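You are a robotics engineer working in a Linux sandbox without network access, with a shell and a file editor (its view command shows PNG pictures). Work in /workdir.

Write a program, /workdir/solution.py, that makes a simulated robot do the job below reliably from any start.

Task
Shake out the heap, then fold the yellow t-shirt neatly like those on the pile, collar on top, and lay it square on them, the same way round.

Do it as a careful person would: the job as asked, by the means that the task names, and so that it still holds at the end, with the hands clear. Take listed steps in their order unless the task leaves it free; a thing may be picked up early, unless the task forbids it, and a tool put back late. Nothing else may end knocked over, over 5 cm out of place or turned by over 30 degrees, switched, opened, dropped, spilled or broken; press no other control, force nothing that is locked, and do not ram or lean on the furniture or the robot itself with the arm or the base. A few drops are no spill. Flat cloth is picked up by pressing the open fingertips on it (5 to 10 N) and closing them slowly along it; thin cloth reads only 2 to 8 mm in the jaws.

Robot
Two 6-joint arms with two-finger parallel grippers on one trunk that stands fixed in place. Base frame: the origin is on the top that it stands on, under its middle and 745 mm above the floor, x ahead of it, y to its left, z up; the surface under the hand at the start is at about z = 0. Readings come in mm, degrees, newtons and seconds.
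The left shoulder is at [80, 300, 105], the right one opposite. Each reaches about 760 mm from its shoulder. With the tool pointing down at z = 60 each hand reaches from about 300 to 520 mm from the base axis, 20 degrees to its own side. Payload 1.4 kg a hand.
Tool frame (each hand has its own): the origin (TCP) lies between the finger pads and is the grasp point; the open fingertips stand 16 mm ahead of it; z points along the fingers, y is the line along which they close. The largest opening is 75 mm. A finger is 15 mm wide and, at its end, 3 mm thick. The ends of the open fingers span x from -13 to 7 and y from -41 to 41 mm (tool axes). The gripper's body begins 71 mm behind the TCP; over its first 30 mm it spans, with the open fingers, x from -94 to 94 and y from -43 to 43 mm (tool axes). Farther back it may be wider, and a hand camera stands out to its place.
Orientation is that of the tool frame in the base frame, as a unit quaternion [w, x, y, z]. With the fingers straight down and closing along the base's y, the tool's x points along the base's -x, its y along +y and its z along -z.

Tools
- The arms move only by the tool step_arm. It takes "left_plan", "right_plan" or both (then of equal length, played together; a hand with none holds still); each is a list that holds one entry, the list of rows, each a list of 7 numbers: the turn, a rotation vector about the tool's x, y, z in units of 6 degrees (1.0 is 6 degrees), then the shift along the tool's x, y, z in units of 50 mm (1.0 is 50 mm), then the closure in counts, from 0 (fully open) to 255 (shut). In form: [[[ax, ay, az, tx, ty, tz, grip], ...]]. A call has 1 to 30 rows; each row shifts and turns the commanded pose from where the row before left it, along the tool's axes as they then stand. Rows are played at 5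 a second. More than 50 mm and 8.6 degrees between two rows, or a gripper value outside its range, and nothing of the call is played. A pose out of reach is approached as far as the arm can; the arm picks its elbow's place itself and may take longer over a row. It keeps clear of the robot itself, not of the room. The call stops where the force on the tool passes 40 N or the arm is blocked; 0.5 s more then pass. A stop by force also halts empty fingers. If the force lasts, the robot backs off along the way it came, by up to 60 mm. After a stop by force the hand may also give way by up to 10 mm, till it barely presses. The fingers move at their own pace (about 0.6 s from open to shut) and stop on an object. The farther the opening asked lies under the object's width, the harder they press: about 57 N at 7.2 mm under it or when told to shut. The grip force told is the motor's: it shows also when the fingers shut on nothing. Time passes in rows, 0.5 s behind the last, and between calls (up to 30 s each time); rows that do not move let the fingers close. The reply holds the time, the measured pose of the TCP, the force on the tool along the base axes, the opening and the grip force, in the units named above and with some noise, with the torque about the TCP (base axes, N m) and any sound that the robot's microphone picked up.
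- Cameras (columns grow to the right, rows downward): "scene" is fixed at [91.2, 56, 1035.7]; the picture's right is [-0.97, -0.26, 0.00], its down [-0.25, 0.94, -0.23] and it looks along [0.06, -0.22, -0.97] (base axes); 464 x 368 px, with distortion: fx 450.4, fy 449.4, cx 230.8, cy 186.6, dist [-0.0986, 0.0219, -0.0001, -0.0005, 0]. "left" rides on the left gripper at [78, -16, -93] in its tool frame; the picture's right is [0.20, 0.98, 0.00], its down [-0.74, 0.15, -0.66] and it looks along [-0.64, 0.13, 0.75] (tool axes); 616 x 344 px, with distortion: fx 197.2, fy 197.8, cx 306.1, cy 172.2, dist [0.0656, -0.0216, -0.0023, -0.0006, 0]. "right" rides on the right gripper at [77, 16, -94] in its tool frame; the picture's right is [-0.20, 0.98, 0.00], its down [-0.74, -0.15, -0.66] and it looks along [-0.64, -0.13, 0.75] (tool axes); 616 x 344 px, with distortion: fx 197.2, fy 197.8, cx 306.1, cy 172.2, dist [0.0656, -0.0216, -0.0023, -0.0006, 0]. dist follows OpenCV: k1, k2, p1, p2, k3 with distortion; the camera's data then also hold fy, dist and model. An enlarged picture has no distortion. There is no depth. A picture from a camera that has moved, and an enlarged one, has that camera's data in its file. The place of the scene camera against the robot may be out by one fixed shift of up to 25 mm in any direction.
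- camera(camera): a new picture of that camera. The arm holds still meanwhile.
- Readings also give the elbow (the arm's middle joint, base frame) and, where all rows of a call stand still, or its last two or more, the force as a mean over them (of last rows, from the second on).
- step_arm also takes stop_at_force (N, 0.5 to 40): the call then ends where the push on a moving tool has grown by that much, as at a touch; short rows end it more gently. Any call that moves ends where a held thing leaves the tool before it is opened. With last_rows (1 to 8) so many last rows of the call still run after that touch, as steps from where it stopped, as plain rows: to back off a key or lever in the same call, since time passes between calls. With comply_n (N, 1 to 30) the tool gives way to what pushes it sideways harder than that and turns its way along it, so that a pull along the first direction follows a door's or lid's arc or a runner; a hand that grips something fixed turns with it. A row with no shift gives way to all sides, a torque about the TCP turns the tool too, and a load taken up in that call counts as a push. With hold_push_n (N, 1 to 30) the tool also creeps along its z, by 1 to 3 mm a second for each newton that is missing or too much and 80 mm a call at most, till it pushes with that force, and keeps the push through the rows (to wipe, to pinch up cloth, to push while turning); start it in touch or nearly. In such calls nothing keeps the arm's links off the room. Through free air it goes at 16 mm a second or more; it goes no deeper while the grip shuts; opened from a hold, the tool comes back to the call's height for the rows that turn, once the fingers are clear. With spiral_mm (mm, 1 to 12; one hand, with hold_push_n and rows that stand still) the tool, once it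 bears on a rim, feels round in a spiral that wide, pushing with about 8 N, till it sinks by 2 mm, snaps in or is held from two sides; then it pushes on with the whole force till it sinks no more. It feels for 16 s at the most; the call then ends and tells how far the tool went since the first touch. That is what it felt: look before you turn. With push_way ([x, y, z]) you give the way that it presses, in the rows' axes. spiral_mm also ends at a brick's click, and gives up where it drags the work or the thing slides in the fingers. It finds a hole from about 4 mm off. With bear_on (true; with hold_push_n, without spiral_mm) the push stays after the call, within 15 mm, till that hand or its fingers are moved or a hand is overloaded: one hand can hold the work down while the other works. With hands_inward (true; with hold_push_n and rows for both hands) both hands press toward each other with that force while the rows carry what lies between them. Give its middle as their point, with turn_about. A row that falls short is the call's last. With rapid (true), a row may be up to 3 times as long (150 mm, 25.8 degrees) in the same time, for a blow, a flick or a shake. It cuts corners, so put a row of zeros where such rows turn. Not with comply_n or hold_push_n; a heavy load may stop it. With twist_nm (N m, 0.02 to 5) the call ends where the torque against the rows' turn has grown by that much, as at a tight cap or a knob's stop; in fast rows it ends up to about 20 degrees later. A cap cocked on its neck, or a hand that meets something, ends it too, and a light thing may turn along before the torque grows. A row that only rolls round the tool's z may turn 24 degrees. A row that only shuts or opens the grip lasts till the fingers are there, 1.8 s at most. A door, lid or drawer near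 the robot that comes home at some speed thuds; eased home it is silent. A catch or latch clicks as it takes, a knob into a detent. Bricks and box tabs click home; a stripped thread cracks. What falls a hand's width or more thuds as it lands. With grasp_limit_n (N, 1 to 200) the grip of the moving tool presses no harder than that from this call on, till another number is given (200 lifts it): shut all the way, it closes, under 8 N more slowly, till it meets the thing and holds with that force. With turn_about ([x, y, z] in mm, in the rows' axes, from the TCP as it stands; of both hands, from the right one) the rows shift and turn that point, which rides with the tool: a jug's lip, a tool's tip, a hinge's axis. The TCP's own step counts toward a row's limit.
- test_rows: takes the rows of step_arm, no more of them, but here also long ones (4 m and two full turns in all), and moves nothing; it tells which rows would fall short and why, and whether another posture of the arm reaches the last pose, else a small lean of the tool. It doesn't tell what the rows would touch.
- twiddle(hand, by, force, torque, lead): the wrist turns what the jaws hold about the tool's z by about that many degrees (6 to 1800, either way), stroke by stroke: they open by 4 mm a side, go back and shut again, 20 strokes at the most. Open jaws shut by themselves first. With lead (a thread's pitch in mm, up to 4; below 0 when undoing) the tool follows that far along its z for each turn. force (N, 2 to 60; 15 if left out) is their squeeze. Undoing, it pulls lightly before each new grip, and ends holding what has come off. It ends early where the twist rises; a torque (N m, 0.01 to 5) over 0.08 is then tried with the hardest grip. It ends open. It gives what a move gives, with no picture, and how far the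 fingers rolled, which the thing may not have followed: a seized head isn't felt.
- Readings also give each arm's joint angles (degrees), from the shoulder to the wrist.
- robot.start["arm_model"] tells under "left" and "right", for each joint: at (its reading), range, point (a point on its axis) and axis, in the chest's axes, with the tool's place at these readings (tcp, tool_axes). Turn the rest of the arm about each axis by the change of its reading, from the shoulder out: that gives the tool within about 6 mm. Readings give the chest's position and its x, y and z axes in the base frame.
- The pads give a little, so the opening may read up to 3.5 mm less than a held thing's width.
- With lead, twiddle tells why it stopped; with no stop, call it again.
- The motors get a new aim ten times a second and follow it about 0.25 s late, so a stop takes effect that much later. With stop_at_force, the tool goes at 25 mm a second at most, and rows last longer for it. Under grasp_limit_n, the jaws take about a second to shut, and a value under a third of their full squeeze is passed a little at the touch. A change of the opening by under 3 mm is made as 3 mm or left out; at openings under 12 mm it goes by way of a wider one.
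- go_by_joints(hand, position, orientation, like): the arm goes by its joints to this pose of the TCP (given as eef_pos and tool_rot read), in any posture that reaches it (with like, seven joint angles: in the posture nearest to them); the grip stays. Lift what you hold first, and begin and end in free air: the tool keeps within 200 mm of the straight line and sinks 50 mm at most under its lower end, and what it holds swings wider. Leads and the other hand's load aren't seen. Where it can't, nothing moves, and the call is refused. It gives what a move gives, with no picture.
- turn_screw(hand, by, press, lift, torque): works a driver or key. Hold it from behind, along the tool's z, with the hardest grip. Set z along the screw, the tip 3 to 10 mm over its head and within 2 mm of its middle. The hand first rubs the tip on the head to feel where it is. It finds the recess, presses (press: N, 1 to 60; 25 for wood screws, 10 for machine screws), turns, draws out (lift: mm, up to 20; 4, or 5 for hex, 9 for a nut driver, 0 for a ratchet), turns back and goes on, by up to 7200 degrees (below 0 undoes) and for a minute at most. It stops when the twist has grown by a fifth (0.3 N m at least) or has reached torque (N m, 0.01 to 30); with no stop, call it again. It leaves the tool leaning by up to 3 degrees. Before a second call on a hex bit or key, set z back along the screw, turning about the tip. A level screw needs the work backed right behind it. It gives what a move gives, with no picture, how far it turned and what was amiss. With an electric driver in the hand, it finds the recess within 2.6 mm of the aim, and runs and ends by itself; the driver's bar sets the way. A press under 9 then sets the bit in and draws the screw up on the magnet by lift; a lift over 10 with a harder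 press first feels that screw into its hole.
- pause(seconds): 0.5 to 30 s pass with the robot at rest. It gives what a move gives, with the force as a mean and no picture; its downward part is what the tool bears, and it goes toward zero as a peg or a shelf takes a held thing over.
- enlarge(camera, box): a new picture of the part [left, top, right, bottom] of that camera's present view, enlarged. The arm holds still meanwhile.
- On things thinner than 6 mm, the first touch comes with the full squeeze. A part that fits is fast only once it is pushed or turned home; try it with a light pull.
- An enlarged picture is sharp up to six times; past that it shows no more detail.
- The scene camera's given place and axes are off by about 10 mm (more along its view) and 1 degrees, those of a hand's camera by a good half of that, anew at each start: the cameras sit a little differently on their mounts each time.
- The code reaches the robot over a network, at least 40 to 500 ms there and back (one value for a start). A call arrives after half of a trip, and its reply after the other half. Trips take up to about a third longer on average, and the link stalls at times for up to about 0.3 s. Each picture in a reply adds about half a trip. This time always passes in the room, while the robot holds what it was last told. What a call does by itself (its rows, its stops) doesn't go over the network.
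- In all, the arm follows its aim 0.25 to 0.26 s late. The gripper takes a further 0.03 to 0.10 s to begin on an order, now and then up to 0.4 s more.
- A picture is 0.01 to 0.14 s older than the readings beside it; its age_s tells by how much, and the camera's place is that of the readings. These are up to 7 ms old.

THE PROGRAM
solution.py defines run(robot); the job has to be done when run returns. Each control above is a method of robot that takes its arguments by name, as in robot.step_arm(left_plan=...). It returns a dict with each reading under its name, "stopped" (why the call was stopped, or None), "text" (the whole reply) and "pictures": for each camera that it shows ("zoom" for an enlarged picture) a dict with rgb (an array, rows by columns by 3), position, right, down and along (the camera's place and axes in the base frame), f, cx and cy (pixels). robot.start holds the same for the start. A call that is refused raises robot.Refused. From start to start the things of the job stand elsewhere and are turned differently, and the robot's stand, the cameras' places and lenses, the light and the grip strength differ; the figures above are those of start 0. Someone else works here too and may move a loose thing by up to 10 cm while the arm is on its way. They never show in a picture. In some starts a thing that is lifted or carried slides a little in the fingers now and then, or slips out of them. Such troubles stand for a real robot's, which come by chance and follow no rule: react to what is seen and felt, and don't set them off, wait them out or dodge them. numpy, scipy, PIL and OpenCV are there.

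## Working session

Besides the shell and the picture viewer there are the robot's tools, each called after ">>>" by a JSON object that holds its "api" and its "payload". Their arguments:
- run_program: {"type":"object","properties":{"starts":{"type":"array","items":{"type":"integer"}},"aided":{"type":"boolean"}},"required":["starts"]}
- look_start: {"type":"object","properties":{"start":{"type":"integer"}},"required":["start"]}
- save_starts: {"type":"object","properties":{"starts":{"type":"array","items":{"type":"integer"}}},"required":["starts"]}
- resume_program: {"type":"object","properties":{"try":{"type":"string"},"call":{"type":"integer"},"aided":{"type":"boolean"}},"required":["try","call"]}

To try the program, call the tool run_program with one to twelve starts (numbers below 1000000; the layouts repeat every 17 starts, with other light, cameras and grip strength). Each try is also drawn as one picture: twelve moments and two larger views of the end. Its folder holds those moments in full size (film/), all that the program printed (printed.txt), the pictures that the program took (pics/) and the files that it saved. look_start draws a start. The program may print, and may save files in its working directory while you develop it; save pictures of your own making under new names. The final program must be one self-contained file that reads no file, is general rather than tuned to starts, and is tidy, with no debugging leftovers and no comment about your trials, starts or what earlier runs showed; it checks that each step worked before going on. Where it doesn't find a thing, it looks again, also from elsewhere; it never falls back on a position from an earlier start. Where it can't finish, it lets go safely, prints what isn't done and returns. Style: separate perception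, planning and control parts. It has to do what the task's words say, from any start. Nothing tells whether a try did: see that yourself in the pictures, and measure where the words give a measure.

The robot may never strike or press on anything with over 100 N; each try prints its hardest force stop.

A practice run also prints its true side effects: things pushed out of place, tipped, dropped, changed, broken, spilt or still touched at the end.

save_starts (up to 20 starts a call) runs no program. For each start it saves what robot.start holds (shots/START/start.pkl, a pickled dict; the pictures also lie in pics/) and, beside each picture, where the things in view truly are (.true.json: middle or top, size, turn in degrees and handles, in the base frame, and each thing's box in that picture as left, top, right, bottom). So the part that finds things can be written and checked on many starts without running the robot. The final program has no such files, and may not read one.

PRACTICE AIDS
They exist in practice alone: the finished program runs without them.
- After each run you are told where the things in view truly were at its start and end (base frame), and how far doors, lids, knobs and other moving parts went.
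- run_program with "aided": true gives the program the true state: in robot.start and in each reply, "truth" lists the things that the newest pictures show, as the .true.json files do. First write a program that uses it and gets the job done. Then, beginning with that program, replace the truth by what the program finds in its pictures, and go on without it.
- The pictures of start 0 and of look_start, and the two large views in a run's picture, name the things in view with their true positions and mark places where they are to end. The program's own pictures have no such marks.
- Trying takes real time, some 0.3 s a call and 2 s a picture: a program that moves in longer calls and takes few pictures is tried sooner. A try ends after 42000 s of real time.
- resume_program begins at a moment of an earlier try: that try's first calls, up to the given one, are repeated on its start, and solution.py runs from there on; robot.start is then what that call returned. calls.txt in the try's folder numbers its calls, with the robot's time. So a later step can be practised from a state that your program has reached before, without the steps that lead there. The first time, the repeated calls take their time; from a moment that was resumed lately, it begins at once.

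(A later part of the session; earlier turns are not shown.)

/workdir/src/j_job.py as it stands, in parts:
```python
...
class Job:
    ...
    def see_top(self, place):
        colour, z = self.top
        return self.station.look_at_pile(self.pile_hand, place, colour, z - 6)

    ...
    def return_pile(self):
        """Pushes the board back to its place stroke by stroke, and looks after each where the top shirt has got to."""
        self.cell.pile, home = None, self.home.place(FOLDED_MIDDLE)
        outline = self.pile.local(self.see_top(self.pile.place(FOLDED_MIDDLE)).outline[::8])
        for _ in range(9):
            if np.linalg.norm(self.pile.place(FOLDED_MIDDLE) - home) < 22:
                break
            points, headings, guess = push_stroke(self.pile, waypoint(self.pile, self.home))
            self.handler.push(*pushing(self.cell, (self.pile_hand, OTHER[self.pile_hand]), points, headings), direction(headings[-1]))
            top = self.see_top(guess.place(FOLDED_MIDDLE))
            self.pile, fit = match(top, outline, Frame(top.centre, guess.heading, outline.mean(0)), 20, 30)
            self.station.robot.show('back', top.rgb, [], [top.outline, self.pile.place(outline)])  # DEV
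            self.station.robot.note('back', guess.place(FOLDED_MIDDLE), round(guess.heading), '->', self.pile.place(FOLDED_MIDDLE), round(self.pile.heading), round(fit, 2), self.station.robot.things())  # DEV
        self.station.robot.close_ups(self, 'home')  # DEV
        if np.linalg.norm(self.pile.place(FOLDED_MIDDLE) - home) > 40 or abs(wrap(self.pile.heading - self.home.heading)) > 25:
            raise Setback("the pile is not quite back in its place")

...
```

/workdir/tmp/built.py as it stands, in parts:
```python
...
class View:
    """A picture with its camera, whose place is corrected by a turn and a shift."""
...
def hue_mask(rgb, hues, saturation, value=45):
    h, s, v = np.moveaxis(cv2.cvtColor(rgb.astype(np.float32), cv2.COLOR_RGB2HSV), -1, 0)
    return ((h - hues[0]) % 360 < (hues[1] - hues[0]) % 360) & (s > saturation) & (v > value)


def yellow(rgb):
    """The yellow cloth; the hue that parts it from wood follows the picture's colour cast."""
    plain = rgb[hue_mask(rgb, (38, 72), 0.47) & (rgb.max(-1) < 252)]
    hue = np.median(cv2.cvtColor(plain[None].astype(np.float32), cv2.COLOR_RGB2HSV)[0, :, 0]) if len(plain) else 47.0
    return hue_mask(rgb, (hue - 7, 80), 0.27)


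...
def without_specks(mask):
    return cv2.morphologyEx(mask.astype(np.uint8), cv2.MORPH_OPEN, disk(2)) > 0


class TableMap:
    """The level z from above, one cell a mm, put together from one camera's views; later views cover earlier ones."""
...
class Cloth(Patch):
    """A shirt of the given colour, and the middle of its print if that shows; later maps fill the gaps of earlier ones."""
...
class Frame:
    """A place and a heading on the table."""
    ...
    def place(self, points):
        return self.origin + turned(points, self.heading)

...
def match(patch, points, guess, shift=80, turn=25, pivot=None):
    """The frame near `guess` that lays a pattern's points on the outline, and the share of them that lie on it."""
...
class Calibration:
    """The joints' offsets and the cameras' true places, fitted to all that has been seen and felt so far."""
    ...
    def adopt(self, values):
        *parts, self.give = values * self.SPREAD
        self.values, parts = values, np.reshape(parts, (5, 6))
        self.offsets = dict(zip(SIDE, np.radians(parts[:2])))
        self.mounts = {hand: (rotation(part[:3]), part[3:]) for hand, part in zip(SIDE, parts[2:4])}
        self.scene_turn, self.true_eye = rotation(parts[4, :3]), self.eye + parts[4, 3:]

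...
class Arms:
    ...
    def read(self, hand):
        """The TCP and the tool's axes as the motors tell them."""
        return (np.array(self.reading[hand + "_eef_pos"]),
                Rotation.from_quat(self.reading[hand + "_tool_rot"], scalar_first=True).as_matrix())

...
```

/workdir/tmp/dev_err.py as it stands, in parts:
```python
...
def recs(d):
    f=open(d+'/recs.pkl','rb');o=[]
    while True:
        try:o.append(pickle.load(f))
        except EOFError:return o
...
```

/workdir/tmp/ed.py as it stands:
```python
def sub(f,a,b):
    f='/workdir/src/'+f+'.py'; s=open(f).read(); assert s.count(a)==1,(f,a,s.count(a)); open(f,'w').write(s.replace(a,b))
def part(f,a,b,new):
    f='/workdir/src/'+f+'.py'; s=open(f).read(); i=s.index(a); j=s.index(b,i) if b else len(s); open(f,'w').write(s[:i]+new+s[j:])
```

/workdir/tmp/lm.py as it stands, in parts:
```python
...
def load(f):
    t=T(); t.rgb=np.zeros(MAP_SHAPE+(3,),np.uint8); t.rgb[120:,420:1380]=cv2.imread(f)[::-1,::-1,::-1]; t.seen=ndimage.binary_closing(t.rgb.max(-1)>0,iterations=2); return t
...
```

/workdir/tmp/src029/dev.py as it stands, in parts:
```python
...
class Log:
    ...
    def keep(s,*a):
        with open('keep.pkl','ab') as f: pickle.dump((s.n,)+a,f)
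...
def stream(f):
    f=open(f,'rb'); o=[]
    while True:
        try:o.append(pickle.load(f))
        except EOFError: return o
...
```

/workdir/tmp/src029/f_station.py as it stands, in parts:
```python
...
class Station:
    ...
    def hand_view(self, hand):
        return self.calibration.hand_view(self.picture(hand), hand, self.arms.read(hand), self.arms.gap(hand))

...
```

View /workdir/runs/031_start143/film.png

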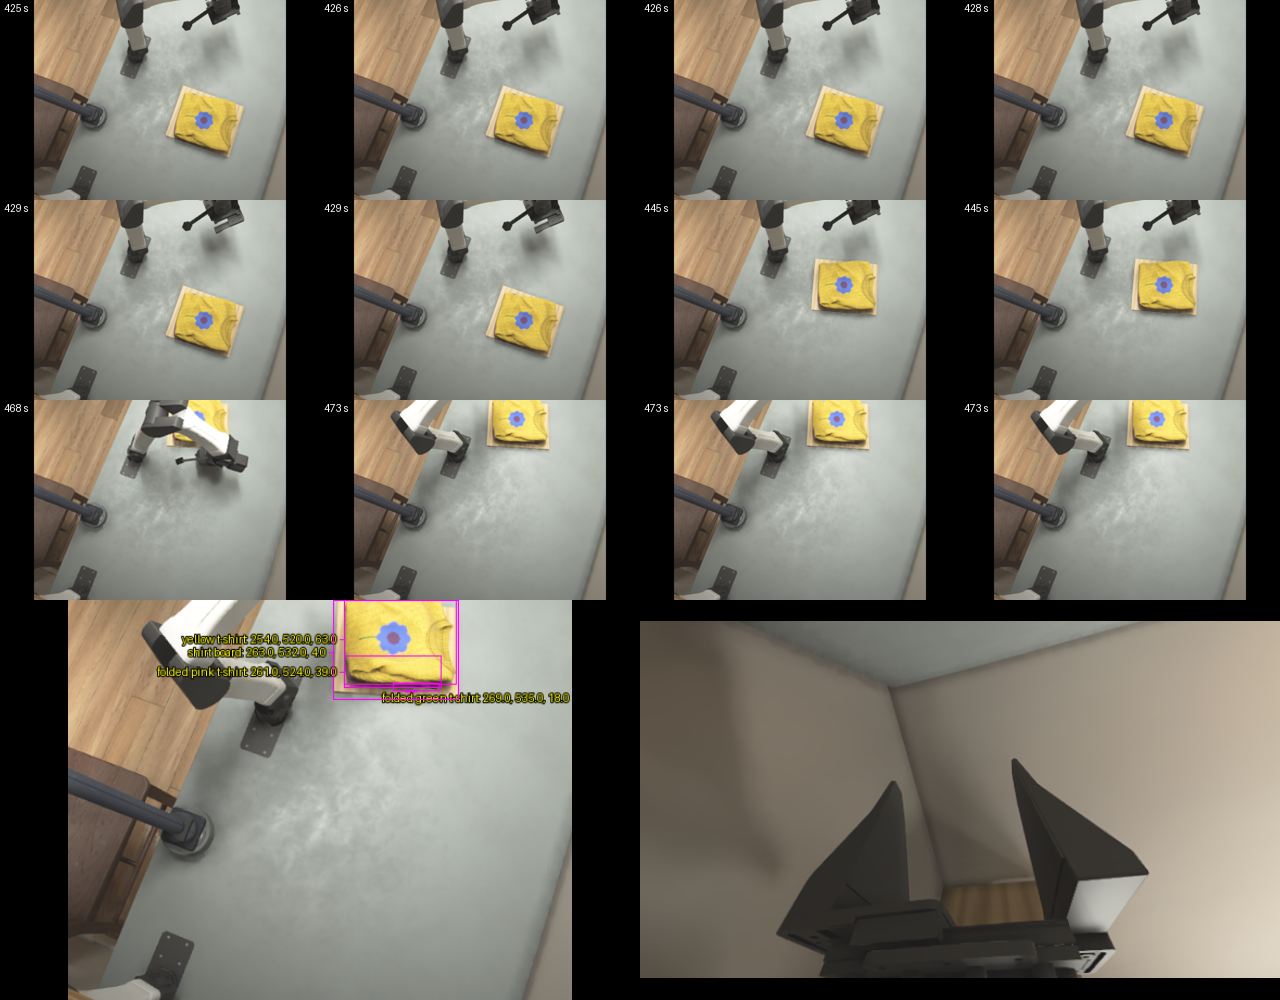

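```bash
cd /workdir/tmp; cat maps.py; cat ../src/d_calib.py; sed -n 1,173p ../src/b_sight.py; ls ../runs/031_start143/pics
```

```text
# maps.py RUNGLOB [namepattern] [cols] [scale] [x0 x1 y0 y1]
import sys,glob,fnmatch; sys.path.insert(0,'/workdir/src')
from b_sight import *
from dev import stream
a=sys.argv; pats=(a[2] if len(a)>2 else '*').split(','); cols=int(a[3]) if len(a)>3 else 4; sc=float(a[4]) if len(a)>4 else .5
x0,x1,y0,y1=map(int,a[5:9]) if len(a)>5 else (60,640,-380,380)
ds=[]
for g in a[1].split(','): ds+=sorted(glob.glob('/workdir/tmp/'+g if g[0] in 'fs' else f'/workdir/runs/{g}' + ('' if 'start' in g else '_*')),key=lambda r:int(r.split('start')[-1].split('_')[0]))
def px(p): return (int((y1-p[1])*sc),int((x1-p[0])*sc))
ims=[]
for d in ds:
    try: M=stream(d+'/maps.pkl')
    except FileNotFoundError: continue
    if pats==['last']: M=M[-1:]
    for f,marks,lines,truth in M:
        if pats!=['last'] and not any(fnmatch.fnmatch(f,f'*{p}*') for p in pats): continue
        im=cv2.imread(d+'/'+f); X=700; Y=480
        im=cv2.resize(im[X-x1:X-x0,Y-y1:Y-y0],None,fx=sc,fy=sc,interpolation=cv2.INTER_AREA if sc<1 else cv2.INTER_CUBIC)
        for l in lines[1:]: cv2.polylines(im,[np.array([px(p) for p in l])],True,(255,0,255),1)
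        for p in marks: cv2.circle(im,px(p),2,(0,0,255),-1)
        tx=d.split('start')[-1]+' '+f[4:-4]
        for t in truth or []:
            if 'yellow' in t['name']:
                tx+=f" {t['lies_open']}"
                for p,n in zip(t['own_corners']+[t['neck']],'hiBAN'): u=px(p); cv2.putText(im,n,(u[0]-4,u[1]+4),0,.4,(200,0,0),1)
        cv2.putText(im,tx,(3,14),0,.5,(0,0,255),1); ims.append(im)
while len(ims)%cols: ims.append(ims[0]*0)
cv2.imwrite('/workdir/tmp/a.png',np.vstack([np.hstack(ims[i:i+cols]) for i in range(0,len(ims),cols)]))
from b_sight import *
from c_reach import *
# =============================================================================
# Perception: calibration of the arms and the scene camera
# =============================================================================

SHUT_FINGERS = np.array([(x, side * y, z) for side in (-1, 1) for x, y, z in
                         ((7, 2.0, 16), (-5, 2.0, 16), (7, 10.0, -14), (-35, 3.0, -14))])
OPEN_FINGERS = np.array([[7.0, -39.0, 16.0], [7.0, 39.0, 16.0]])


def find_fingertips(zoom, tcp, axes):
    """The pixel where the shut fingers end, found by their sharp outline near the expected place, or None."""
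    expected = zoom.pixels(tcp + FINGERTIP * axes[:, 2])
    corners = zoom.pixels(tcp + SHUT_FINGERS @ axes.T) - expected
    hull = cv2.convexHull(corners.astype(np.float32), returnPoints=False).ravel()
    light = np.log(zoom.rgb.max(-1).astype(np.float32) + 10)
    slope = np.stack(np.gradient(cv2.GaussianBlur(light, (0, 0), 1.3) - cv2.GaussianBlur(light, (0, 0), 4.0))[::-1], -1)
    edges = []
    for ends in zip(hull, np.roll(hull, -1)):
        front, rear = sorted(ends, key=lambda k: -SHUT_FINGERS[k, 2])
        edge = corners[rear] - corners[front]
        if SHUT_FINGERS[front, 2] > 0 and np.linalg.norm(edge) > 8:
            outward = turned(unit(edge), 90)
            outward *= np.sign(outward @ (corners[front] - corners.mean(0)))
            rise = np.pad(np.tanh(slope @ outward / 0.04), 250)
            lines = [250 + np.linspace(corners[front], corners[front] + turned(edge, swing), 12)[1:-1]
                     for swing in range(-9, 10, 3)]
            edges.append(np.max([np.mean([rise[v:v + zoom.size[1], u:u + zoom.size[0]] for u, v in line.round().astype(int)], 0)
                                 for line in lines], 0))
    score = np.mean(edges, 0) + np.min(edges, 0)
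    distance = np.linalg.norm(np.stack(np.indices(score.shape)[::-1], -1) - expected, axis=-1)
    score[distance > 75 * zoom.focal[0] / np.linalg.norm(tcp - zoom.position)] = 0
    return np.array(np.unravel_index(score.argmax(), score.shape)[::-1], float) if score.max() > 1.05 else None


def find_own_fingertips(views):
    """The pixels where the open fingers end in their hand's pictures, in which they alone stay in place."""
    light = np.mean([np.log(cv2.GaussianBlur(view.rgb.max(-1).astype(np.float32), (0, 0), 0.7) + 10) for view in views], 0)
    shade, pixels = light - ndimage.grey_closing(light, (1, 41)), []
    for u, v in views[0].pixels(OPEN_FINGERS).round().astype(int) - [40, 38]:
        window = shade[v:v + 85, u:u + 80]
        finger = largest_patch(window < np.percentile(window, 3) / 2)
        top = (finger.sum(1) >= 2).argmax()
        pixels.append([u + np.flatnonzero(finger[top]).mean(), v + top - 0.5])
    return np.array(pixels)


def find_edges(view, points, outward):
    """Pixels on the shirt's edge near where these points of it should show, and which of them were clearly found."""
    expected = view.pixels(points)
    across = view.pixels(points + np.cross(outward, [0, 0, 1])) - expected
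    across = turned(across, 90) / np.maximum(np.linalg.norm(across, axis=1, keepdims=True), 1e-6)
    across *= np.sign(dot(across, view.pixels(points + outward) - expected))[:, None]
    lines = (expected[:, None] + np.arange(-26, 26.5, 0.5)[:, None] * across[:, None]).astype(np.float32)
    rgb = cv2.remap(cv2.GaussianBlur(view.rgb, (0, 0), 0.8), lines, None, cv2.INTER_LINEAR).astype(float)
    tint = (rgb[..., :2].min(-1) - rgb[..., 2]) / (rgb.max(-1) + 20)
    rows, at = np.arange(len(points)), ndimage.gaussian_filter1d(tint, 2.5, axis=1, order=1)[:, 8:-8].argmin(1) + 8
    pixels = lines[rows, at]
    sharp = tint[rows, at + 8] < np.minimum(tint[rows, at - 8] - 0.12, 0.22)
    return pixels, sharp & view.clear(pixels, 5) & view.shows(points)


def rotation(degrees):
    return cv2.Rodrigues(np.radians(degrees))[0]


def tempered(misses):
    """Misses scaled so that gross ones count for little."""
    return np.sign(misses) * 2 * np.sqrt(np.log1p(np.square(misses) / 4))


class Calibration:
    """The joints' offsets and the cameras' true places, fitted to all that has been seen and felt so far."""
    SPREAD = np.array([1.5, 1.5, 1.5, 2.5, 2.5, 3.0] * 2 + ([0.6] * 3 + [6.0] * 3) * 2 + [1.0] * 3 + [18.0] * 3 + [2.0])

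    def __init__(self, scene):
        self.eye = scene.position
        self.evidence = {hand: [] for hand in SIDE}
        self.adopt(np.zeros(self.SPREAD.size))

    def adopt(self, values):
        *parts, self.give = values * self.SPREAD
        self.values, parts = values, np.reshape(parts, (5, 6))
        self.offsets = dict(zip(SIDE, np.radians(parts[:2])))
        self.mounts = {hand: (rotation(part[:3]), part[3:]) for hand, part in zip(SIDE, parts[2:4])}
        self.scene_turn, self.true_eye = rotation(parts[4, :3]), self.eye + parts[4, 3:]

    def scene_view(self, picture):
        return View(picture, self.scene_turn, self.true_eye - self.scene_turn @ self.eye)

    def hand_view(self, picture, hand, tool, opening=OPEN):
        (tcp, axes), (turn, shift) = offset_tool(hand, *tool, self.offsets[hand]), self.mounts[hand]
        turn = axes @ turn @ tool[1].T
        view = View(picture, turn, tcp + axes @ shift - turn @ tool[0])
        view.fingertips = view.pixels(tcp + OPEN_FINGERS * [1, opening / OPEN, 1] @ axes.T)
        return view

    def add_sighting(self, hand, tool, ray):
        """The scene camera saw the shut fingertips along this ray."""
        ray = unit(ray) @ self.scene_turn
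        self.evidence[hand].append((tool, lambda tcp, axes: tempered(
            np.cross(tcp + FINGERTIP * axes[:, 2] - self.true_eye, self.scene_turn @ ray) / 2.5)))

    def add_touch(self, hand, tool):
        """The shut fingertips were on the table, but for the arm's give."""
        self.evidence[hand].append((tool, lambda tcp, axes: tempered(
            tcp[2:] + FINGERTIP * axes[2, 2] - np.hypot(5.5 * axes[2, 0], 2.5 * axes[2, 1]) + self.give)))

    def on_cloth(self, scene_rays):
        """Where rays of the scene camera, in its uncorrected axes, meet the cloth on the table."""
        rays = scene_rays @ self.scene_turn.T
        return self.true_eye + rays * (EDGE_HEIGHT - self.true_eye[2]) / rays[:, 2:]

    def add_survey(self, shots, points, outward):
        """The hands' cameras took these (tool, picture) of their open fingers and of an edge that the scene camera mapped."""
        scene_rays = (points - self.true_eye) @ self.scene_turn
        for hand in shots:
            own = [View(picture, axes.T, -axes.T @ tcp) for (tcp, axes), picture in shots[hand]]
            if len(own) >= 6:
                self.add_fingertips(hand, shots[hand][0][0], own)
            for (tool, picture), local in zip(shots[hand], own):
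                view, points = self.hand_view(picture, hand, tool), self.on_cloth(scene_rays)
                pixels, found = find_edges(view, points, outward)
                found &= np.linalg.norm(points - view.position, axis=1) < 3 * view.position[2]
                if found.sum() > 8:
                    self.add_edge(hand, tool, local.position, local.rays(pixels[found]), scene_rays[found], outward[found])
        self.fit()

    def add_fingertips(self, hand, tool, views):
        camera, rays = views[0].position, views[0].rays(find_own_fingertips(views))
        self.evidence[hand].append((tool, lambda *_: tempered(
            np.cross((OPEN_FINGERS - self.mounts[hand][1]) @ self.mounts[hand][0] - camera, rays).ravel())))
        self.fit()

    def add_edge(self, hand, tool, camera, rays, scene_rays, outward):
        def misses(tcp, axes):
            turn, shift = self.mounts[hand]
            eye, seen = tcp + axes @ (turn @ camera + shift), rays @ (axes @ turn).T
            seen *= (EDGE_HEIGHT - eye[2]) / seen[:, 2:]
            distance = np.linalg.norm(seen, axis=1)
            doubt = (0.7 + distance / 200) * distance / eye[2]
            return tempered(dot(eye + seen - self.on_cloth(scene_rays), outward) / doubt) * np.sqrt(12 / len(rays))

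        self.evidence[hand].append((tool, misses))

    def fit(self):
        def residuals(values):
            self.adopt(values)
            found = [values]
            for hand, evidence in self.evidence.items():
                if evidence:
                    tools = offset_tool(hand, *map(np.array, zip(*(tool for tool, _ in evidence))), self.offsets[hand])
                    found += [misses(*tool) for (_, misses), *tool in zip(evidence, *tools)]
            return np.concatenate(found)

        self.adopt(least_squares(residuals, self.values, ftol=1e-4, max_nfev=40).x)
from a_head import *
# =============================================================================
# Perception: cameras and the map of the table
# =============================================================================


class View:
    """A picture with its camera, whose place is corrected by a turn and a shift."""

    def __init__(self, picture, turn=np.eye(3), shift=np.zeros(3)):
        self.rgb = np.ascontiguousarray(picture["rgb"])
        self.position = turn @ picture["position"] + shift
        self.axes = np.array([picture["right"], picture["down"], picture["along"]]) @ turn.T
        self.focal = np.array([picture["f"], picture.get("fy", picture["f"])])
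        self.centre = np.array([picture["cx"], picture["cy"]])
        self.dist = np.array(picture.get("dist", np.zeros(5)), float)
        self.size = np.array(self.rgb.shape[1::-1])
        self.fingertips = None

    def pixels(self, points):
        """Where points show in the picture; those that the camera cannot see lie far outside it."""
        x, y, z = np.moveaxis((np.asarray(points) - self.position) @ self.axes.T, -1, 0)
        x, y = x / np.maximum(z, 1.0), y / np.maximum(z, 1.0)
        k1, k2, p1, p2, k3 = self.dist
        r2 = x * x + y * y
        scale = 1 + r2 * (k1 + r2 * (k2 + r2 * k3))
        bent = np.stack([x * scale + 2 * p1 * x * y + p2 * (r2 + 2 * x * x),
                         y * scale + 2 * p2 * x * y + p1 * (r2 + 2 * y * y)], -1)
        return np.where(((r2 < 3.2) & (z > 1))[..., None], bent * self.focal + self.centre, -1000.0)

    def clear(self, pixels, margin=0.0):
        """Which pixels lie within the picture, and not on the fingers of the hand that took it."""
        within = ((pixels >= margin) & (pixels <= self.size - 1 - margin)).all(-1)
        if self.fingertips is None:
            return within
        aside, below = np.moveaxis(pixels[..., None, :] - self.fingertips, -1, 0)
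        return within & ~((below > -8).any(-1) & (aside * [-1, 1] < 10 + 1.1 * np.maximum(below, 0)).all(-1))

    def shows(self, points, margin=0.0):
        return self.clear(self.pixels(points), margin)

    def rays(self, pixels):
        flat = (np.asarray(pixels, float).reshape(-1, 1, 2) - self.centre) / self.focal
        flat = cv2.undistortPoints(flat, np.eye(3), self.dist).reshape(-1, 2)
        return flat @ self.axes[:2] + self.axes[2]

    def sample(self, points):
        return cv2.remap(self.rgb, self.pixels(points).astype(np.float32), None, cv2.INTER_LINEAR, borderMode=cv2.BORDER_REPLICATE)


def hue_mask(rgb, hues, saturation, value=45):
    h, s, v = np.moveaxis(cv2.cvtColor(rgb.astype(np.float32), cv2.COLOR_RGB2HSV), -1, 0)
    return ((h - hues[0]) % 360 < (hues[1] - hues[0]) % 360) & (s > saturation) & (v > value)


def yellow(rgb):
    """The yellow cloth; the hue that parts it from wood follows the picture's colour cast."""
    plain = rgb[hue_mask(rgb, (38, 72), 0.47) & (rgb.max(-1) < 252)]
    hue = np.median(cv2.cvtColor(plain[None].astype(np.float32), cv2.COLOR_RGB2HSV)[0, :, 0]) if len(plain) else 47.0
    return hue_mask(rgb, (hue - 7, 80), 0.27)


def pink(rgb):
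    red, green, blue = np.moveaxis(rgb / np.maximum(rgb.max(-1, keepdims=True), 1).astype(np.float32), -1, 0)
    return (red + blue - 2 * green > np.interp(rgb.max(-1), [60, 110, 250], [0.6, 0.2, 0.08])) & (blue > green - 0.02)


MAP_ORIGIN, MAP_SHAPE = np.array([-140.0, -900.0]), (840, 1800)


def at_height(points, z):
    return np.insert(np.asarray(points, float), 2, z, axis=-1)


def lookup(image, points):
    """The values of a map of the table at these points."""
    cells = np.clip(np.round(np.asarray(points)[..., :2] - MAP_ORIGIN), 0, np.subtract(MAP_SHAPE, 1)).astype(int)
    return image[cells[..., 0], cells[..., 1]]


def disk(radius):
    return cv2.getStructuringElement(cv2.MORPH_ELLIPSE, (2 * radius + 1, 2 * radius + 1))


def largest_patch(mask):
    labels, count = ndimage.label(mask)
    return labels == np.bincount(labels.ravel())[1:].argmax() + 1 if count else np.zeros(mask.shape, bool)


def depth_within(mask):
    return cv2.distanceTransform(mask.astype(np.uint8), cv2.DIST_L2, 5)


def without_specks(mask):
    return cv2.morphologyEx(mask.astype(np.uint8), cv2.MORPH_OPEN, disk(2)) > 0


class TableMap:
    """The level z from above, one cell a mm, put together from one camera's views; later views cover earlier ones."""

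    def __init__(self, views, z=4.0):
        points = at_height(np.moveaxis(np.indices(MAP_SHAPE), 0, -1) + MAP_ORIGIN, z)
        self.rgb, self.seen = np.zeros(MAP_SHAPE + (3,), np.uint8), np.zeros(MAP_SHAPE, bool)
        for view in views:
            rows, columns = np.nonzero(view.shows(points[::12, ::12], -12))
            if len(rows):
                part = np.s_[12 * rows.min():12 * rows.max() + 12, 12 * columns.min():12 * columns.max() + 12]
                shown = view.shows(points[part], 1)
                self.rgb[part][shown], self.seen[part][shown] = view.sample(points[part])[shown], True

    def masks(self, colour):
        """What is seen, what is cloth of that colour, and what is blue like the flower printed on it."""
        smooth = cv2.GaussianBlur(self.rgb, (0, 0), 1.0)
        fabric = without_specks(colour(smooth))
        petals = without_specks(hue_mask(smooth, (205, 265), 0.33, 60)) & (depth_within(~fabric) < 45)
        return np.array([self.seen, fabric | petals, without_specks(hue_mask(smooth, (200, 262), 0.2, 60))])


class Patch:
    """The largest patch of a mask on the map: its outline, and how far inside it each cell lies."""

    def __init__(self, mask, seen, name):
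        mask = largest_patch(cv2.morphologyEx((mask & seen).astype(np.uint8), cv2.MORPH_CLOSE, disk(2)))
        if mask.sum() < 1500:
            raise Setback(f"the {name} is not in view")
        contour = max(cv2.findContours(mask.astype(np.uint8), cv2.RETR_EXTERNAL, cv2.CHAIN_APPROX_NONE)[0], key=len)
        self.mask = cv2.fillPoly(np.zeros(MAP_SHAPE, np.uint8), [contour], 1) > 0
        self.seen = depth_within(seen) > 4
        self.outline = contour[:, 0, ::-1] + MAP_ORIGIN
        self.area = float(self.mask.sum())
        self.centre = np.argwhere(self.mask).mean(0) + MAP_ORIGIN
        self.inside = depth_within(self.mask) - depth_within(~self.mask)

    def tips(self, radius):
        """Corners of the outline as (point, outward direction, share of their surroundings that is covered)."""
        around = np.argwhere(disk(radius))[::3] - radius
        covered = lookup(self.mask, self.outline[:, None] + around)
        share = ndimage.gaussian_filter1d(covered.mean(1), 2, mode="wrap")
        hidden = ndimage.maximum_filter1d(~lookup(self.seen, self.outline), radius, mode="wrap")
        sharpest = np.flatnonzero((share == ndimage.minimum_filter1d(share, 45, mode="wrap")) & (share < 0.44) & ~hidden)
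        return [(self.outline[k], -unit(around[covered[k]].mean(0)), share[k]) for k in sorted(sharpest, key=share.item)]

    def edge(self, point, outward, breadth=6.0, reach=60.0):
        """Where the outline lies farthest out near a point; the point itself if that is out of view."""
        along, across = turned(self.outline - point, -bearing(outward)).T
        near = np.flatnonzero((abs(along) < reach) & (abs(across) < breadth))
        if not len(near):
            return point
        found = self.outline[near[along[near] > along[near].max() - 3]].mean(0)
        return found if lookup(self.seen, found) else point


class Cloth(Patch):
    """A shirt of the given colour, and the middle of its print if that shows; later maps fill the gaps of earlier ones."""

    def __init__(self, maps, colour=yellow):
        masks = maps[0].masks(colour)
        self.rgb = maps[0].rgb.copy()
        for more in maps[1:]:
            gaps = (depth_within(masks[0]) < 4) & more.seen
            self.rgb[gaps] = more.rgb[gaps]
            masks = np.where(gaps, more.masks(colour), masks)
        seen, fabric, blue = masks
        super().__init__(fabric, seen, colour.__name__ + " shirt")
        petals = np.argwhere(largest_patch(blue & self.mask))
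        self.flower = petals.mean(0) + MAP_ORIGIN if len(petals) > 1500 else None

    def has_left(self, table):
        """Whether a newer map shows the yellow shirt reaching well beyond this outline."""
        fabric, brightness = table.masks(yellow)[1], table.rgb.max(-1)
        fabric &= brightness > 0.5 * np.median(brightness[fabric | (self.inside > 15)])
        shirt = ndimage.binary_propagation(self.inside > 15, mask=fabric)
        return (shirt & (self.inside < -12) & self.seen).sum() > 1500
403_scene.json
403_scene.png
406_scene.json
406_scene.png
408_scene.json
408_scene.png
409_zoom.json
409_zoom.png
410_zoom.json
410_zoom.png
411_zoom.json
411_zoom.png
412_zoom.json
412_zoom.png
417_left.json
417_left.png
422_scene.json
422_scene.png
423_zoom.json
423_zoom.png
428_left.json
428_left.png
433_left.json
433_left.png
437_left.json
437_left.png
443_left.json
443_left.png
444_scene.json
444_scene.png
```

```bash
cd /workdir/tmp; python maps.py 031 '*' 3 0.55 -50 640 -100 480 2>&1 | tail -3; python -c "
import cv2,numpy as np
d='/workdir/runs/031_start143/pics/'
a=[cv2.imread(d+f'{n}_left.png') for n in (433,443,417,437)]
cv2.imwrite('b.png',np.vstack([np.hstack(a[:2]),np.hstack(a[2:])]))"; cat ../runs/031_start143/pics/443_left.json; grep -n "pile\b\|# pile\|spotted" ../runs/029_start143/log.txt | cut -c1-300
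```

```text
{"position": [14.0, 446.1, 348.1], "right": [-0.3713, 0.7791, 0.5051], "down": [0.5797, -0.2304, 0.7815], "along": [0.7253, 0.5829, -0.366], "f": 197.2, "cx": 306.1, "cy": 172.2, "fy": 197.8, "dist": [0.0656, -0.0216, -0.0023, -0.0006, 0], "model": "radial", "age_s": 0.049}4:# spotted {'left': (9261.0, array([209.5, 516.9])), 'right': (0.0, None)}
7:# pile at [230.2 547. ] 44822.0 [203.5 706.5]
40:# pile [133.2 694.9] 17.9 0.84 37890.0 [289.9   2.6] [('t-s', 325.0, 90.0, 73.0), ('pin', 172.0, 663.0, -69.0), ('gre', 181.0, 672.0, -72.0), ('oar', 175.0, 670.0, -70.0)]
401:# pile [151.7 676.9] 21.6 0.98 37291.0 [289.4   0.8] [('t-s', 331.0, -104.0, 46.0), ('pin', 172.0, 663.0, -69.0), ('gre', 181.0, 672.0, -72.0), ('oar', 175.0, 670.0, -70.0)]
416:# pile [412.1 142.8] 3.3 0.99 36929.0 [289.7   2.1] [('t-s', 331.0, -104.0, 46.0), ('pin', 423.0, 134.0, -88.0), ('gre', 433.0, 140.0, -90.0), ('oar', 428.0, 140.0, -89.0)]
467:    self.return_pile()
469:  File "/workdir/src/j_job.py", line 215, in return_pile
470:    self.pile = Frame(self.see_top(self.slide_pile(self.home)).centre, self.home.heading, middle)
472:  File "/workdir/src/j_job.py", line 184, in slide_pile
```

View /workdir/tmp/b.png

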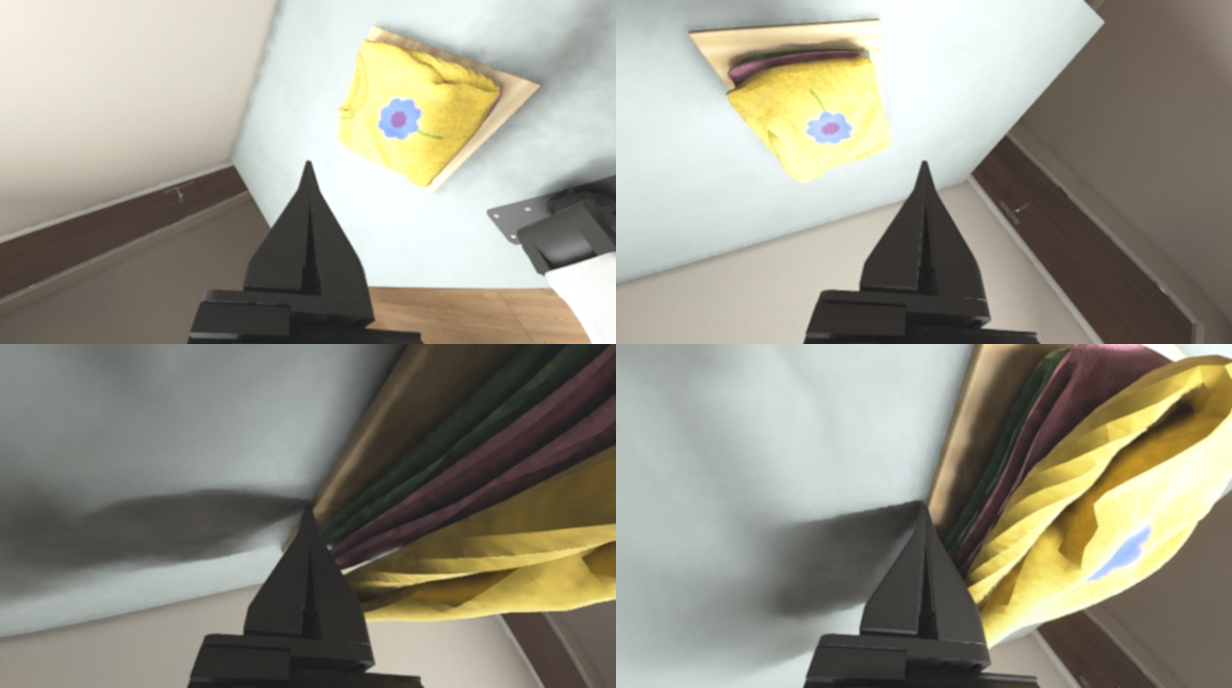

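```bash
cd /workdir/tmp; cat > n1.py <<'EOF'
from lm import *
from f_station import *
from dev import stream
import json
st=[k for k in stream('/workdir/runs/029_start143/keep.pkl') if k[1]=='state']
for k in st: print(k[0],(k[3]*Calibration.SPREAD).round(1))
R=stream('/workdir/runs/031_start143/recs.pkl')
def pic(n,c):
    d='/workdir/runs/031_start143/pics/'; j=json.load(open(d+f'{n}_{c}.json')); j={k:np.array(v) if isinstance(v,list) else v for k,v in j.items()}; j['rgb']=cv2.imread(d+f'{n}_{c}.png')[...,::-1]; return j
C=Calibration(View(pic(403,'scene'))); C.adopt(st[-1][3]); ims=[]
for n,call in ((433,30),(443,39)):
    r=[x for x in R if x[0]==call][0][3]; tool=(np.array(r['left_eef_pos']),Rotation.from_quat(r['left_tool_rot'],scalar_first=True).as_matrix())
    print(np.round(r['left_joint angles']))
    v=C.hand_view(pic(n,'left'),'left',tool,0); print(v.position)
    M=TableMap([v],72.); c=Cloth([M]); print(c.centre,c.area,c.flower)
    im=M.rgb.copy(); 
    for p in (c.outline-MAP_ORIGIN).astype(int): im[p[0],p[1]]=(255,0,0)
    ims.append(im[100:660,1100:1660][::-1,::-1,::-1])
cv2.imwrite('a.png',np.hstack(ims))
EOF
python n1.py
```

```text
97 [  0.1   1.5  -0.    3.5   3.7  -1.8   0.9   1.5  -1.2   1.3   0.4   0.5   0.2  -0.2  -0.1   6.6  -0.1   6.5  -0.3  -0.6   0.3  -0.3   2.9  -5.5  -0.1  -0.    1.    2.6   8.1 -12.3   3.5]
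152 [  0.3   1.2   0.2   3.5   3.4  -1.6   1.    0.9  -0.2   0.2   0.5   0.6   0.1  -0.2   0.1   8.4  -1.1   3.2  -0.1  -0.4   0.4  -0.1   3.2  -5.6   0.2  -0.4   0.7  -4.7   4.  -11.2   3.6]
[-21. -34.   0.  86.  78.  89.  91.]
[260.9 242.8 424.8]
[298.6 387.3] 34156.0 [292.7 393.8]
[-65. -28.   0.  91.  79.  96. -60.]
[ -0.3 437.7 343.4]
[192.8 507.6] 17292.0 None
```

View /workdir/tmp/a.png

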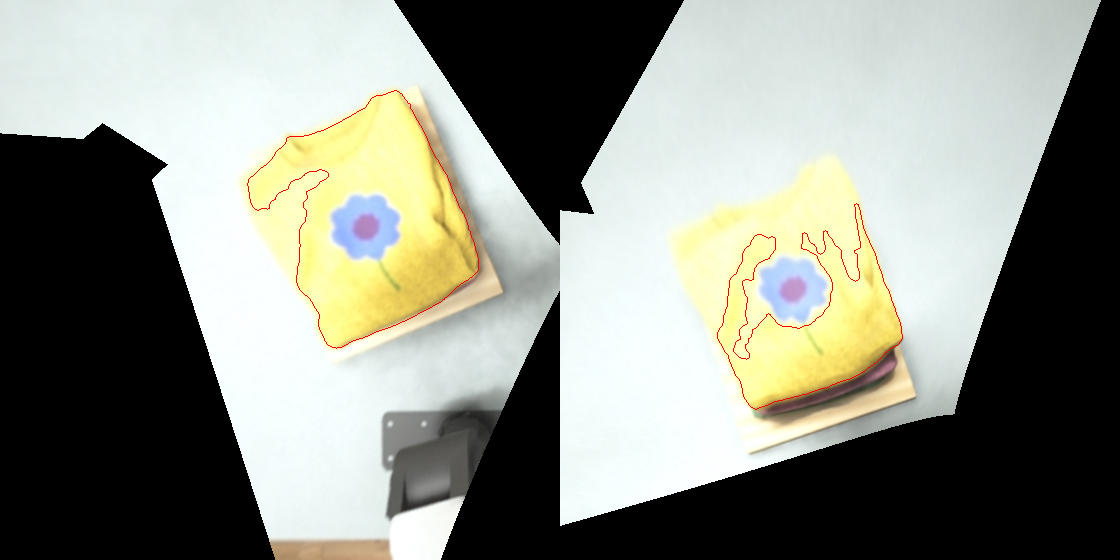

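```bash
cd /workdir/tmp; cat > n2.py <<'EOF'
from lm import *
import glob,sys
im=cv2.imread('/workdir/runs/031_start143/pics/443_left.png')[...,::-1]
for n,p in dict(far=(190,170),far2=(265,140),mid=(170,120),near=(230,75),board=(130,42),board2=(240,32),table=(300,110),table2=(100,150)).items():
    c=im[p[1]-1:p[1]+2,p[0]-1:p[0]+2].mean((0,1)); print(n,c,cv2.cvtColor(c[None,None].astype(np.float32),cv2.COLOR_RGB2HSV)[0,0]*[1,100,1])
def yellow2(rgb):
    plain = rgb[hue_mask(rgb, (38, 72), 0.47) & (rgb.max(-1) < 252)]
    hue = np.median(cv2.cvtColor(plain[None].astype(np.float32), cv2.COLOR_RGB2HSV)[0, :, 0]) if len(plain) else 47.0
    return hue_mask(rgb, (hue - 7, 80), 0.27) | hue_mask(rgb, (max(hue,50)+2, 80), 0.13, 240)
fs=['/workdir/runs/031_start143/pics/443_left.png','/workdir/runs/031_start143/pics/433_left.png']+sorted(glob.glob('/workdir/runs/02[6-9]*/probe_6_*.jpg'))
out=[]
for f in fs:
    im=cv2.GaussianBlur(cv2.imread(f)[...,::-1].copy(),(0,0),0.7); a=without_specks(yellow(im)); b=without_specks(yellow2(im))
    v=im.copy()
    for m,c in ((b,(255,0,0)),(a,(0,0,255))): cv2.drawContours(v,cv2.findContours(m.astype(np.uint8),cv2.RETR_LIST,cv2.CHAIN_APPROX_NONE)[0],-1,c,1)
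    cv2.putText(v,f.split('/')[3][:3]+f.split('/')[3][9:],(100,15),0,.5,(255,0,0),1)
    out.append((b.sum()/max(a.sum(),1),v[:240,90:520]))
out.sort(key=lambda o:-o[0]); print(len(out),[round(o[0],2) for o in out[:20]])
cv2.imwrite('a.png',np.vstack([np.hstack([o[1] for o in out[i:i+3]]) for i in range(0,12,3)])[...,::-1])
EOF
python n2.py
```

```text
far [254.3 254.7 196.6] [ 60.3  22.8 254.7]
far2 [255. 255. 200.] [ 60.   21.6 255. ]
mid [254.6 250.8 142.3] [ 58.   44.1 254.6]
near [253.4 247.8 132.9] [ 57.2  47.6 253.4]
board [228.7 203.7 154.7] [ 39.7  32.4 228.7]
board2 [254.2 254.4 235.3] [ 60.7   7.5 254.4]
table [246.9 254.9 254.7] [178.3   3.1 254.9]
table2 [235.9 246.7 245.2] [172.    4.4 246.7]
77 [np.float64(1.4), np.float64(1.1), np.float64(1.07), np.float64(1.07), np.float64(1.06), np.float64(1.06), np.float64(1.05), np.float64(1.04), np.float64(1.03), np.float64(1.02), np.float64(1.02), np.float64(1.02), np.float64(1.01), np.float64(1.0), np.float64(1.0), np.float64(1.0), np.float64(1.0), np.float64(1.0), np.float64(1.0), np.float64(1.0)]
```

View /workdir/tmp/a.png

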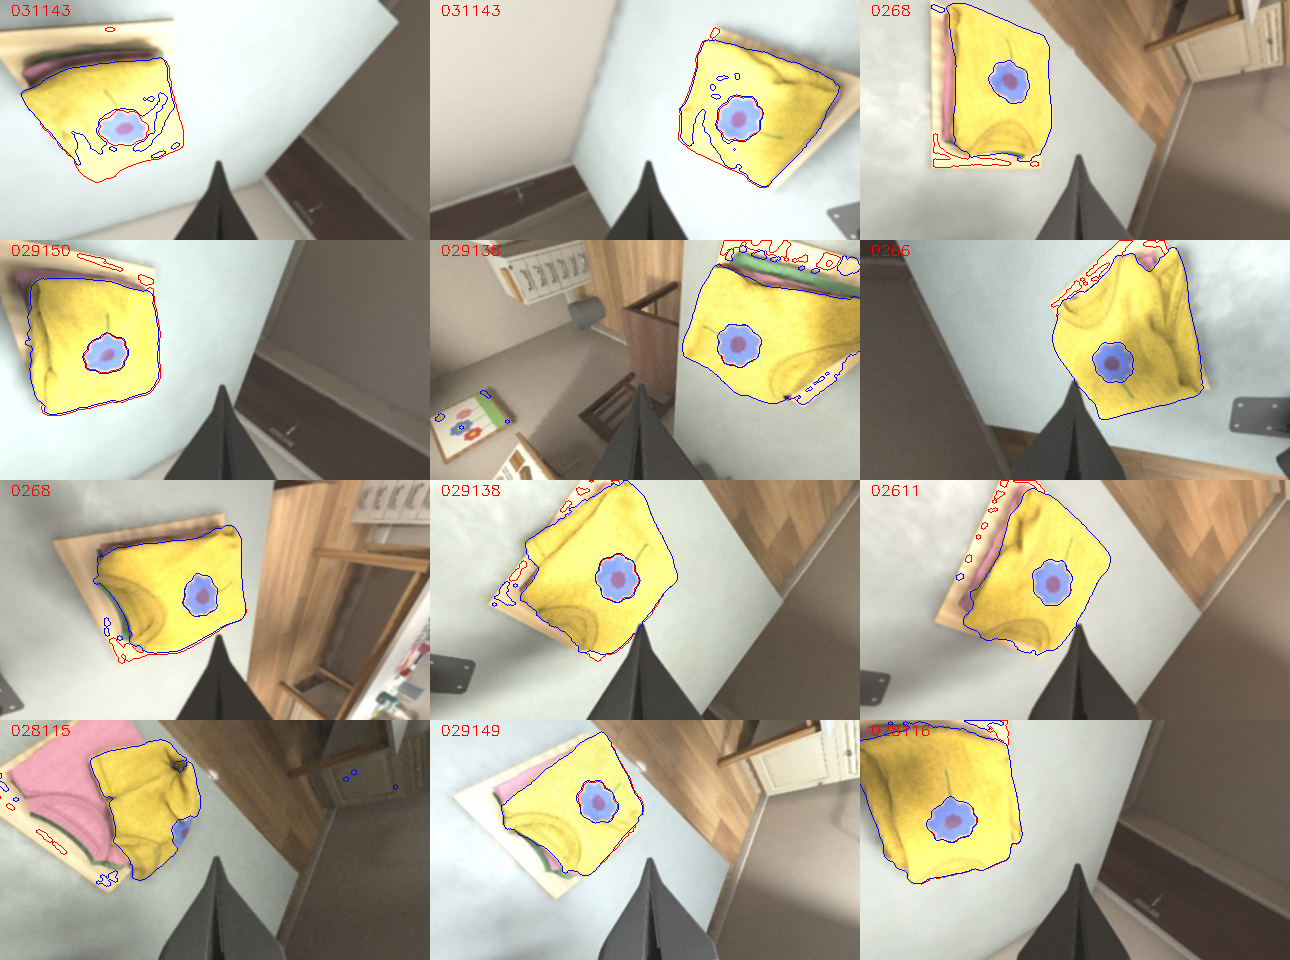

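```bash
cd /workdir/tmp; python - <<'EOF'
s=open('n2.py').read()
i=s.index('def yellow2'); j=s.index('fs=')
s=s[:i]+'''def yellow2(rgb):
    plain = rgb[hue_mask(rgb, (38, 72), 0.47) & (rgb.max(-1) < 252)]
    hue = np.median(cv2.cvtColor(plain[None].astype(np.float32), cv2.COLOR_RGB2HSV)[0, :, 0]) if len(plain) else 47.0
    sure = rgb[hue_mask(rgb, (hue - 7, 80), 0.27)]
    sat=np.percentile(1 - sure.min(-1) / sure.max(-1),50) if len(sure) else 1
    S.append(round(sat,2))
    return hue_mask(rgb, (hue - 7, 80), min(0.27,0.42*sat))
S=[]
'''+s[j:]+'\nprint(sorted(S)[:20],S[:2])'
open('n2.py','w').write(s)
EOF
python n2.py | tail -2
```

```text
77 [np.float64(10.5), np.float64(1.38), np.float64(1.09), np.float64(1.07), np.float64(1.06), np.float64(1.06), np.float64(1.04), np.float64(1.04), np.float64(1.03), np.float64(1.03), np.float64(1.03), np.float64(1.03), np.float64(1.03), np.float64(1.03), np.float64(1.03), np.float64(1.02), np.float64(1.02), np.float64(1.02), np.float64(1.02), np.float64(1.02)]
[np.float64(0.3), np.float64(0.41), np.float64(0.45), np.float64(0.46), np.float64(0.49), np.float64(0.5), np.float64(0.51), np.float64(0.51), np.float64(0.52), np.float64(0.52), np.float64(0.52), np.float64(0.53), np.float64(0.53), np.float64(0.53), np.float64(0.55), np.float64(0.55), np.float64(0.55), np.float64(0.56), np.float64(0.56), np.float64(0.56)] [np.float64(0.45), np.float64(0.46)]
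```

View /workdir/tmp/a.png

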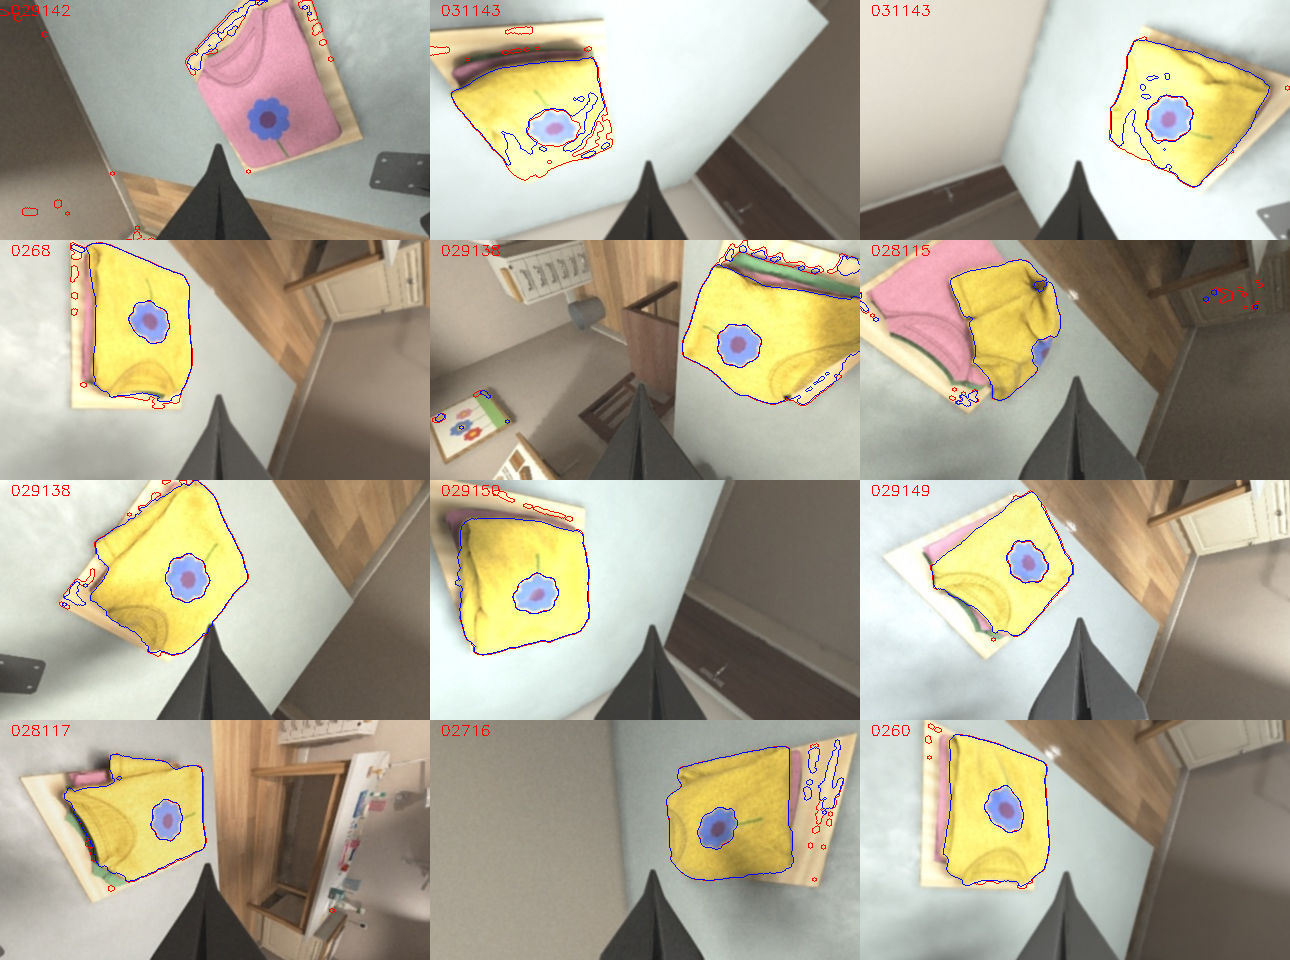

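```bash
cd /workdir/tmp; cat > e33.py <<'EOF'
from ed import *
part('b_sight','def yellow(rgb):','def pink','''def yellow(rgb):
    """The yellow cloth; the hue that parts it from wood follows the picture's colour cast, and glare washes it out."""
    plain = rgb[hue_mask(rgb, (38, 72), 0.47) & (rgb.max(-1) < 252)]
    hue = np.median(cv2.cvtColor(plain[None].astype(np.float32), cv2.COLOR_RGB2HSV)[0, :, 0]) if len(plain) else 47.0
    cloth = hue_mask(rgb, (hue - 7, 80), 0.27)
    saturation = np.median(1 - rgb[cloth].min(-1) / rgb[cloth].max(-1)) if cloth.any() else 1.0
    return cloth | hue_mask(rgb, (max(hue, 50) + 3, 80), saturation - 0.31, 245)


''')
sub('j_job','''            top = self.see_top(guess.place(FOLDED_MIDDLE))
            self.pile, fit = match(top, outline, Frame(top.centre, guess.heading, outline.mean(0)), 20, 30)
''','''            self.pile = guess
            top = self.see_top(guess.place(FOLDED_MIDDLE))
            seen, fit = match(top, outline, Frame(top.centre, guess.heading, outline.mean(0)), 20, 30)
            if fit > FLAT_FIT or np.linalg.norm(top.centre - guess.place(outline.mean(0))) > 90:
                self.pile = seen
''')
EOF
python e33.py; python - <<'EOF'
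s=open('n2.py').read()
i=s.index('def yellow2'); j=s.index('fs=')
s=s[:i]+'''yellow2=yellow
def yellow(rgb):
    plain = rgb[hue_mask(rgb, (38, 72), 0.47) & (rgb.max(-1) < 252)]
    hue = np.median(cv2.cvtColor(plain[None].astype(np.float32), cv2.COLOR_RGB2HSV)[0, :, 0]) if len(plain) else 47.0
    return hue_mask(rgb, (hue - 7, 80), 0.27)
S=[]
'''+s[j:]
open('n2.py','w').write(s)
EOF
python n2.py | tail -2; python n1.py | tail -3
```

```text
77 [np.float64(1.39), np.float64(1.1), np.float64(1.02), np.float64(1.02), np.float64(1.01), np.float64(1.01), np.float64(1.0), np.float64(1.0), np.float64(1.0), np.float64(1.0), np.float64(1.0), np.float64(1.0), np.float64(1.0), np.float64(1.0), np.float64(1.0), np.float64(1.0), np.float64(1.0), np.float64(1.0), np.float64(1.0), np.float64(1.0)]
[] []
[-65. -28.   0.  91.  79.  96. -60.]
[ -0.3 437.7 343.4]
[232.9 530.1] 37814.0 [231.2 527.4]
```

>>> {"api": "resume_program", "payload": {"try": "029_start143", "call": 360, "aided": true}}

```text
start 143: the program ran to its end; ended at 503 s after 63 calls; force stops 0; side effects: none; picture: runs/032_start143/film.png
truly, at the start (base frame, mm): yellow t-shirt middle [325.0, 90.0, 28.0], its own corners (two of the hem, then the upper outer ends) [[260.0, 91.0, 2.0], [309.0, 14.0, 2.0], [346.0, -5.0, 1.0], [262.0, 158.0, 1.0]], the middle of its top edge [427.0, 94.0, 2.0], 21% lying open; folded pink t-shirt middle [172.0, 663.0, 39.0], turned -69.0 degrees; folded green t-shirt middle [181.0, 672.0, 18.0], turned -72.0 degrees; shirt board middle [175.0, 670.0, 4.0], turned -70.0 degrees
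truly, at the end (base frame, mm): yellow t-shirt middle [166.0, 662.0, 63.0], its own corners (two of the hem, then the upper outer ends) [[222.0, 713.0, 64.0], [270.0, 627.0, 55.0], [187.0, 716.0, 65.0], [232.0, 658.0, 67.0]], the middle of its top edge [279.0, 686.0, 51.0], 29% lying open; folded pink t-shirt middle [173.0, 666.0, 39.0], turned -72.0 degrees; folded green t-shirt middle [182.0, 678.0, 18.0], turned -75.0 degrees; shirt board middle [175.0, 674.0, 4.0], turned -73.0 degrees
```

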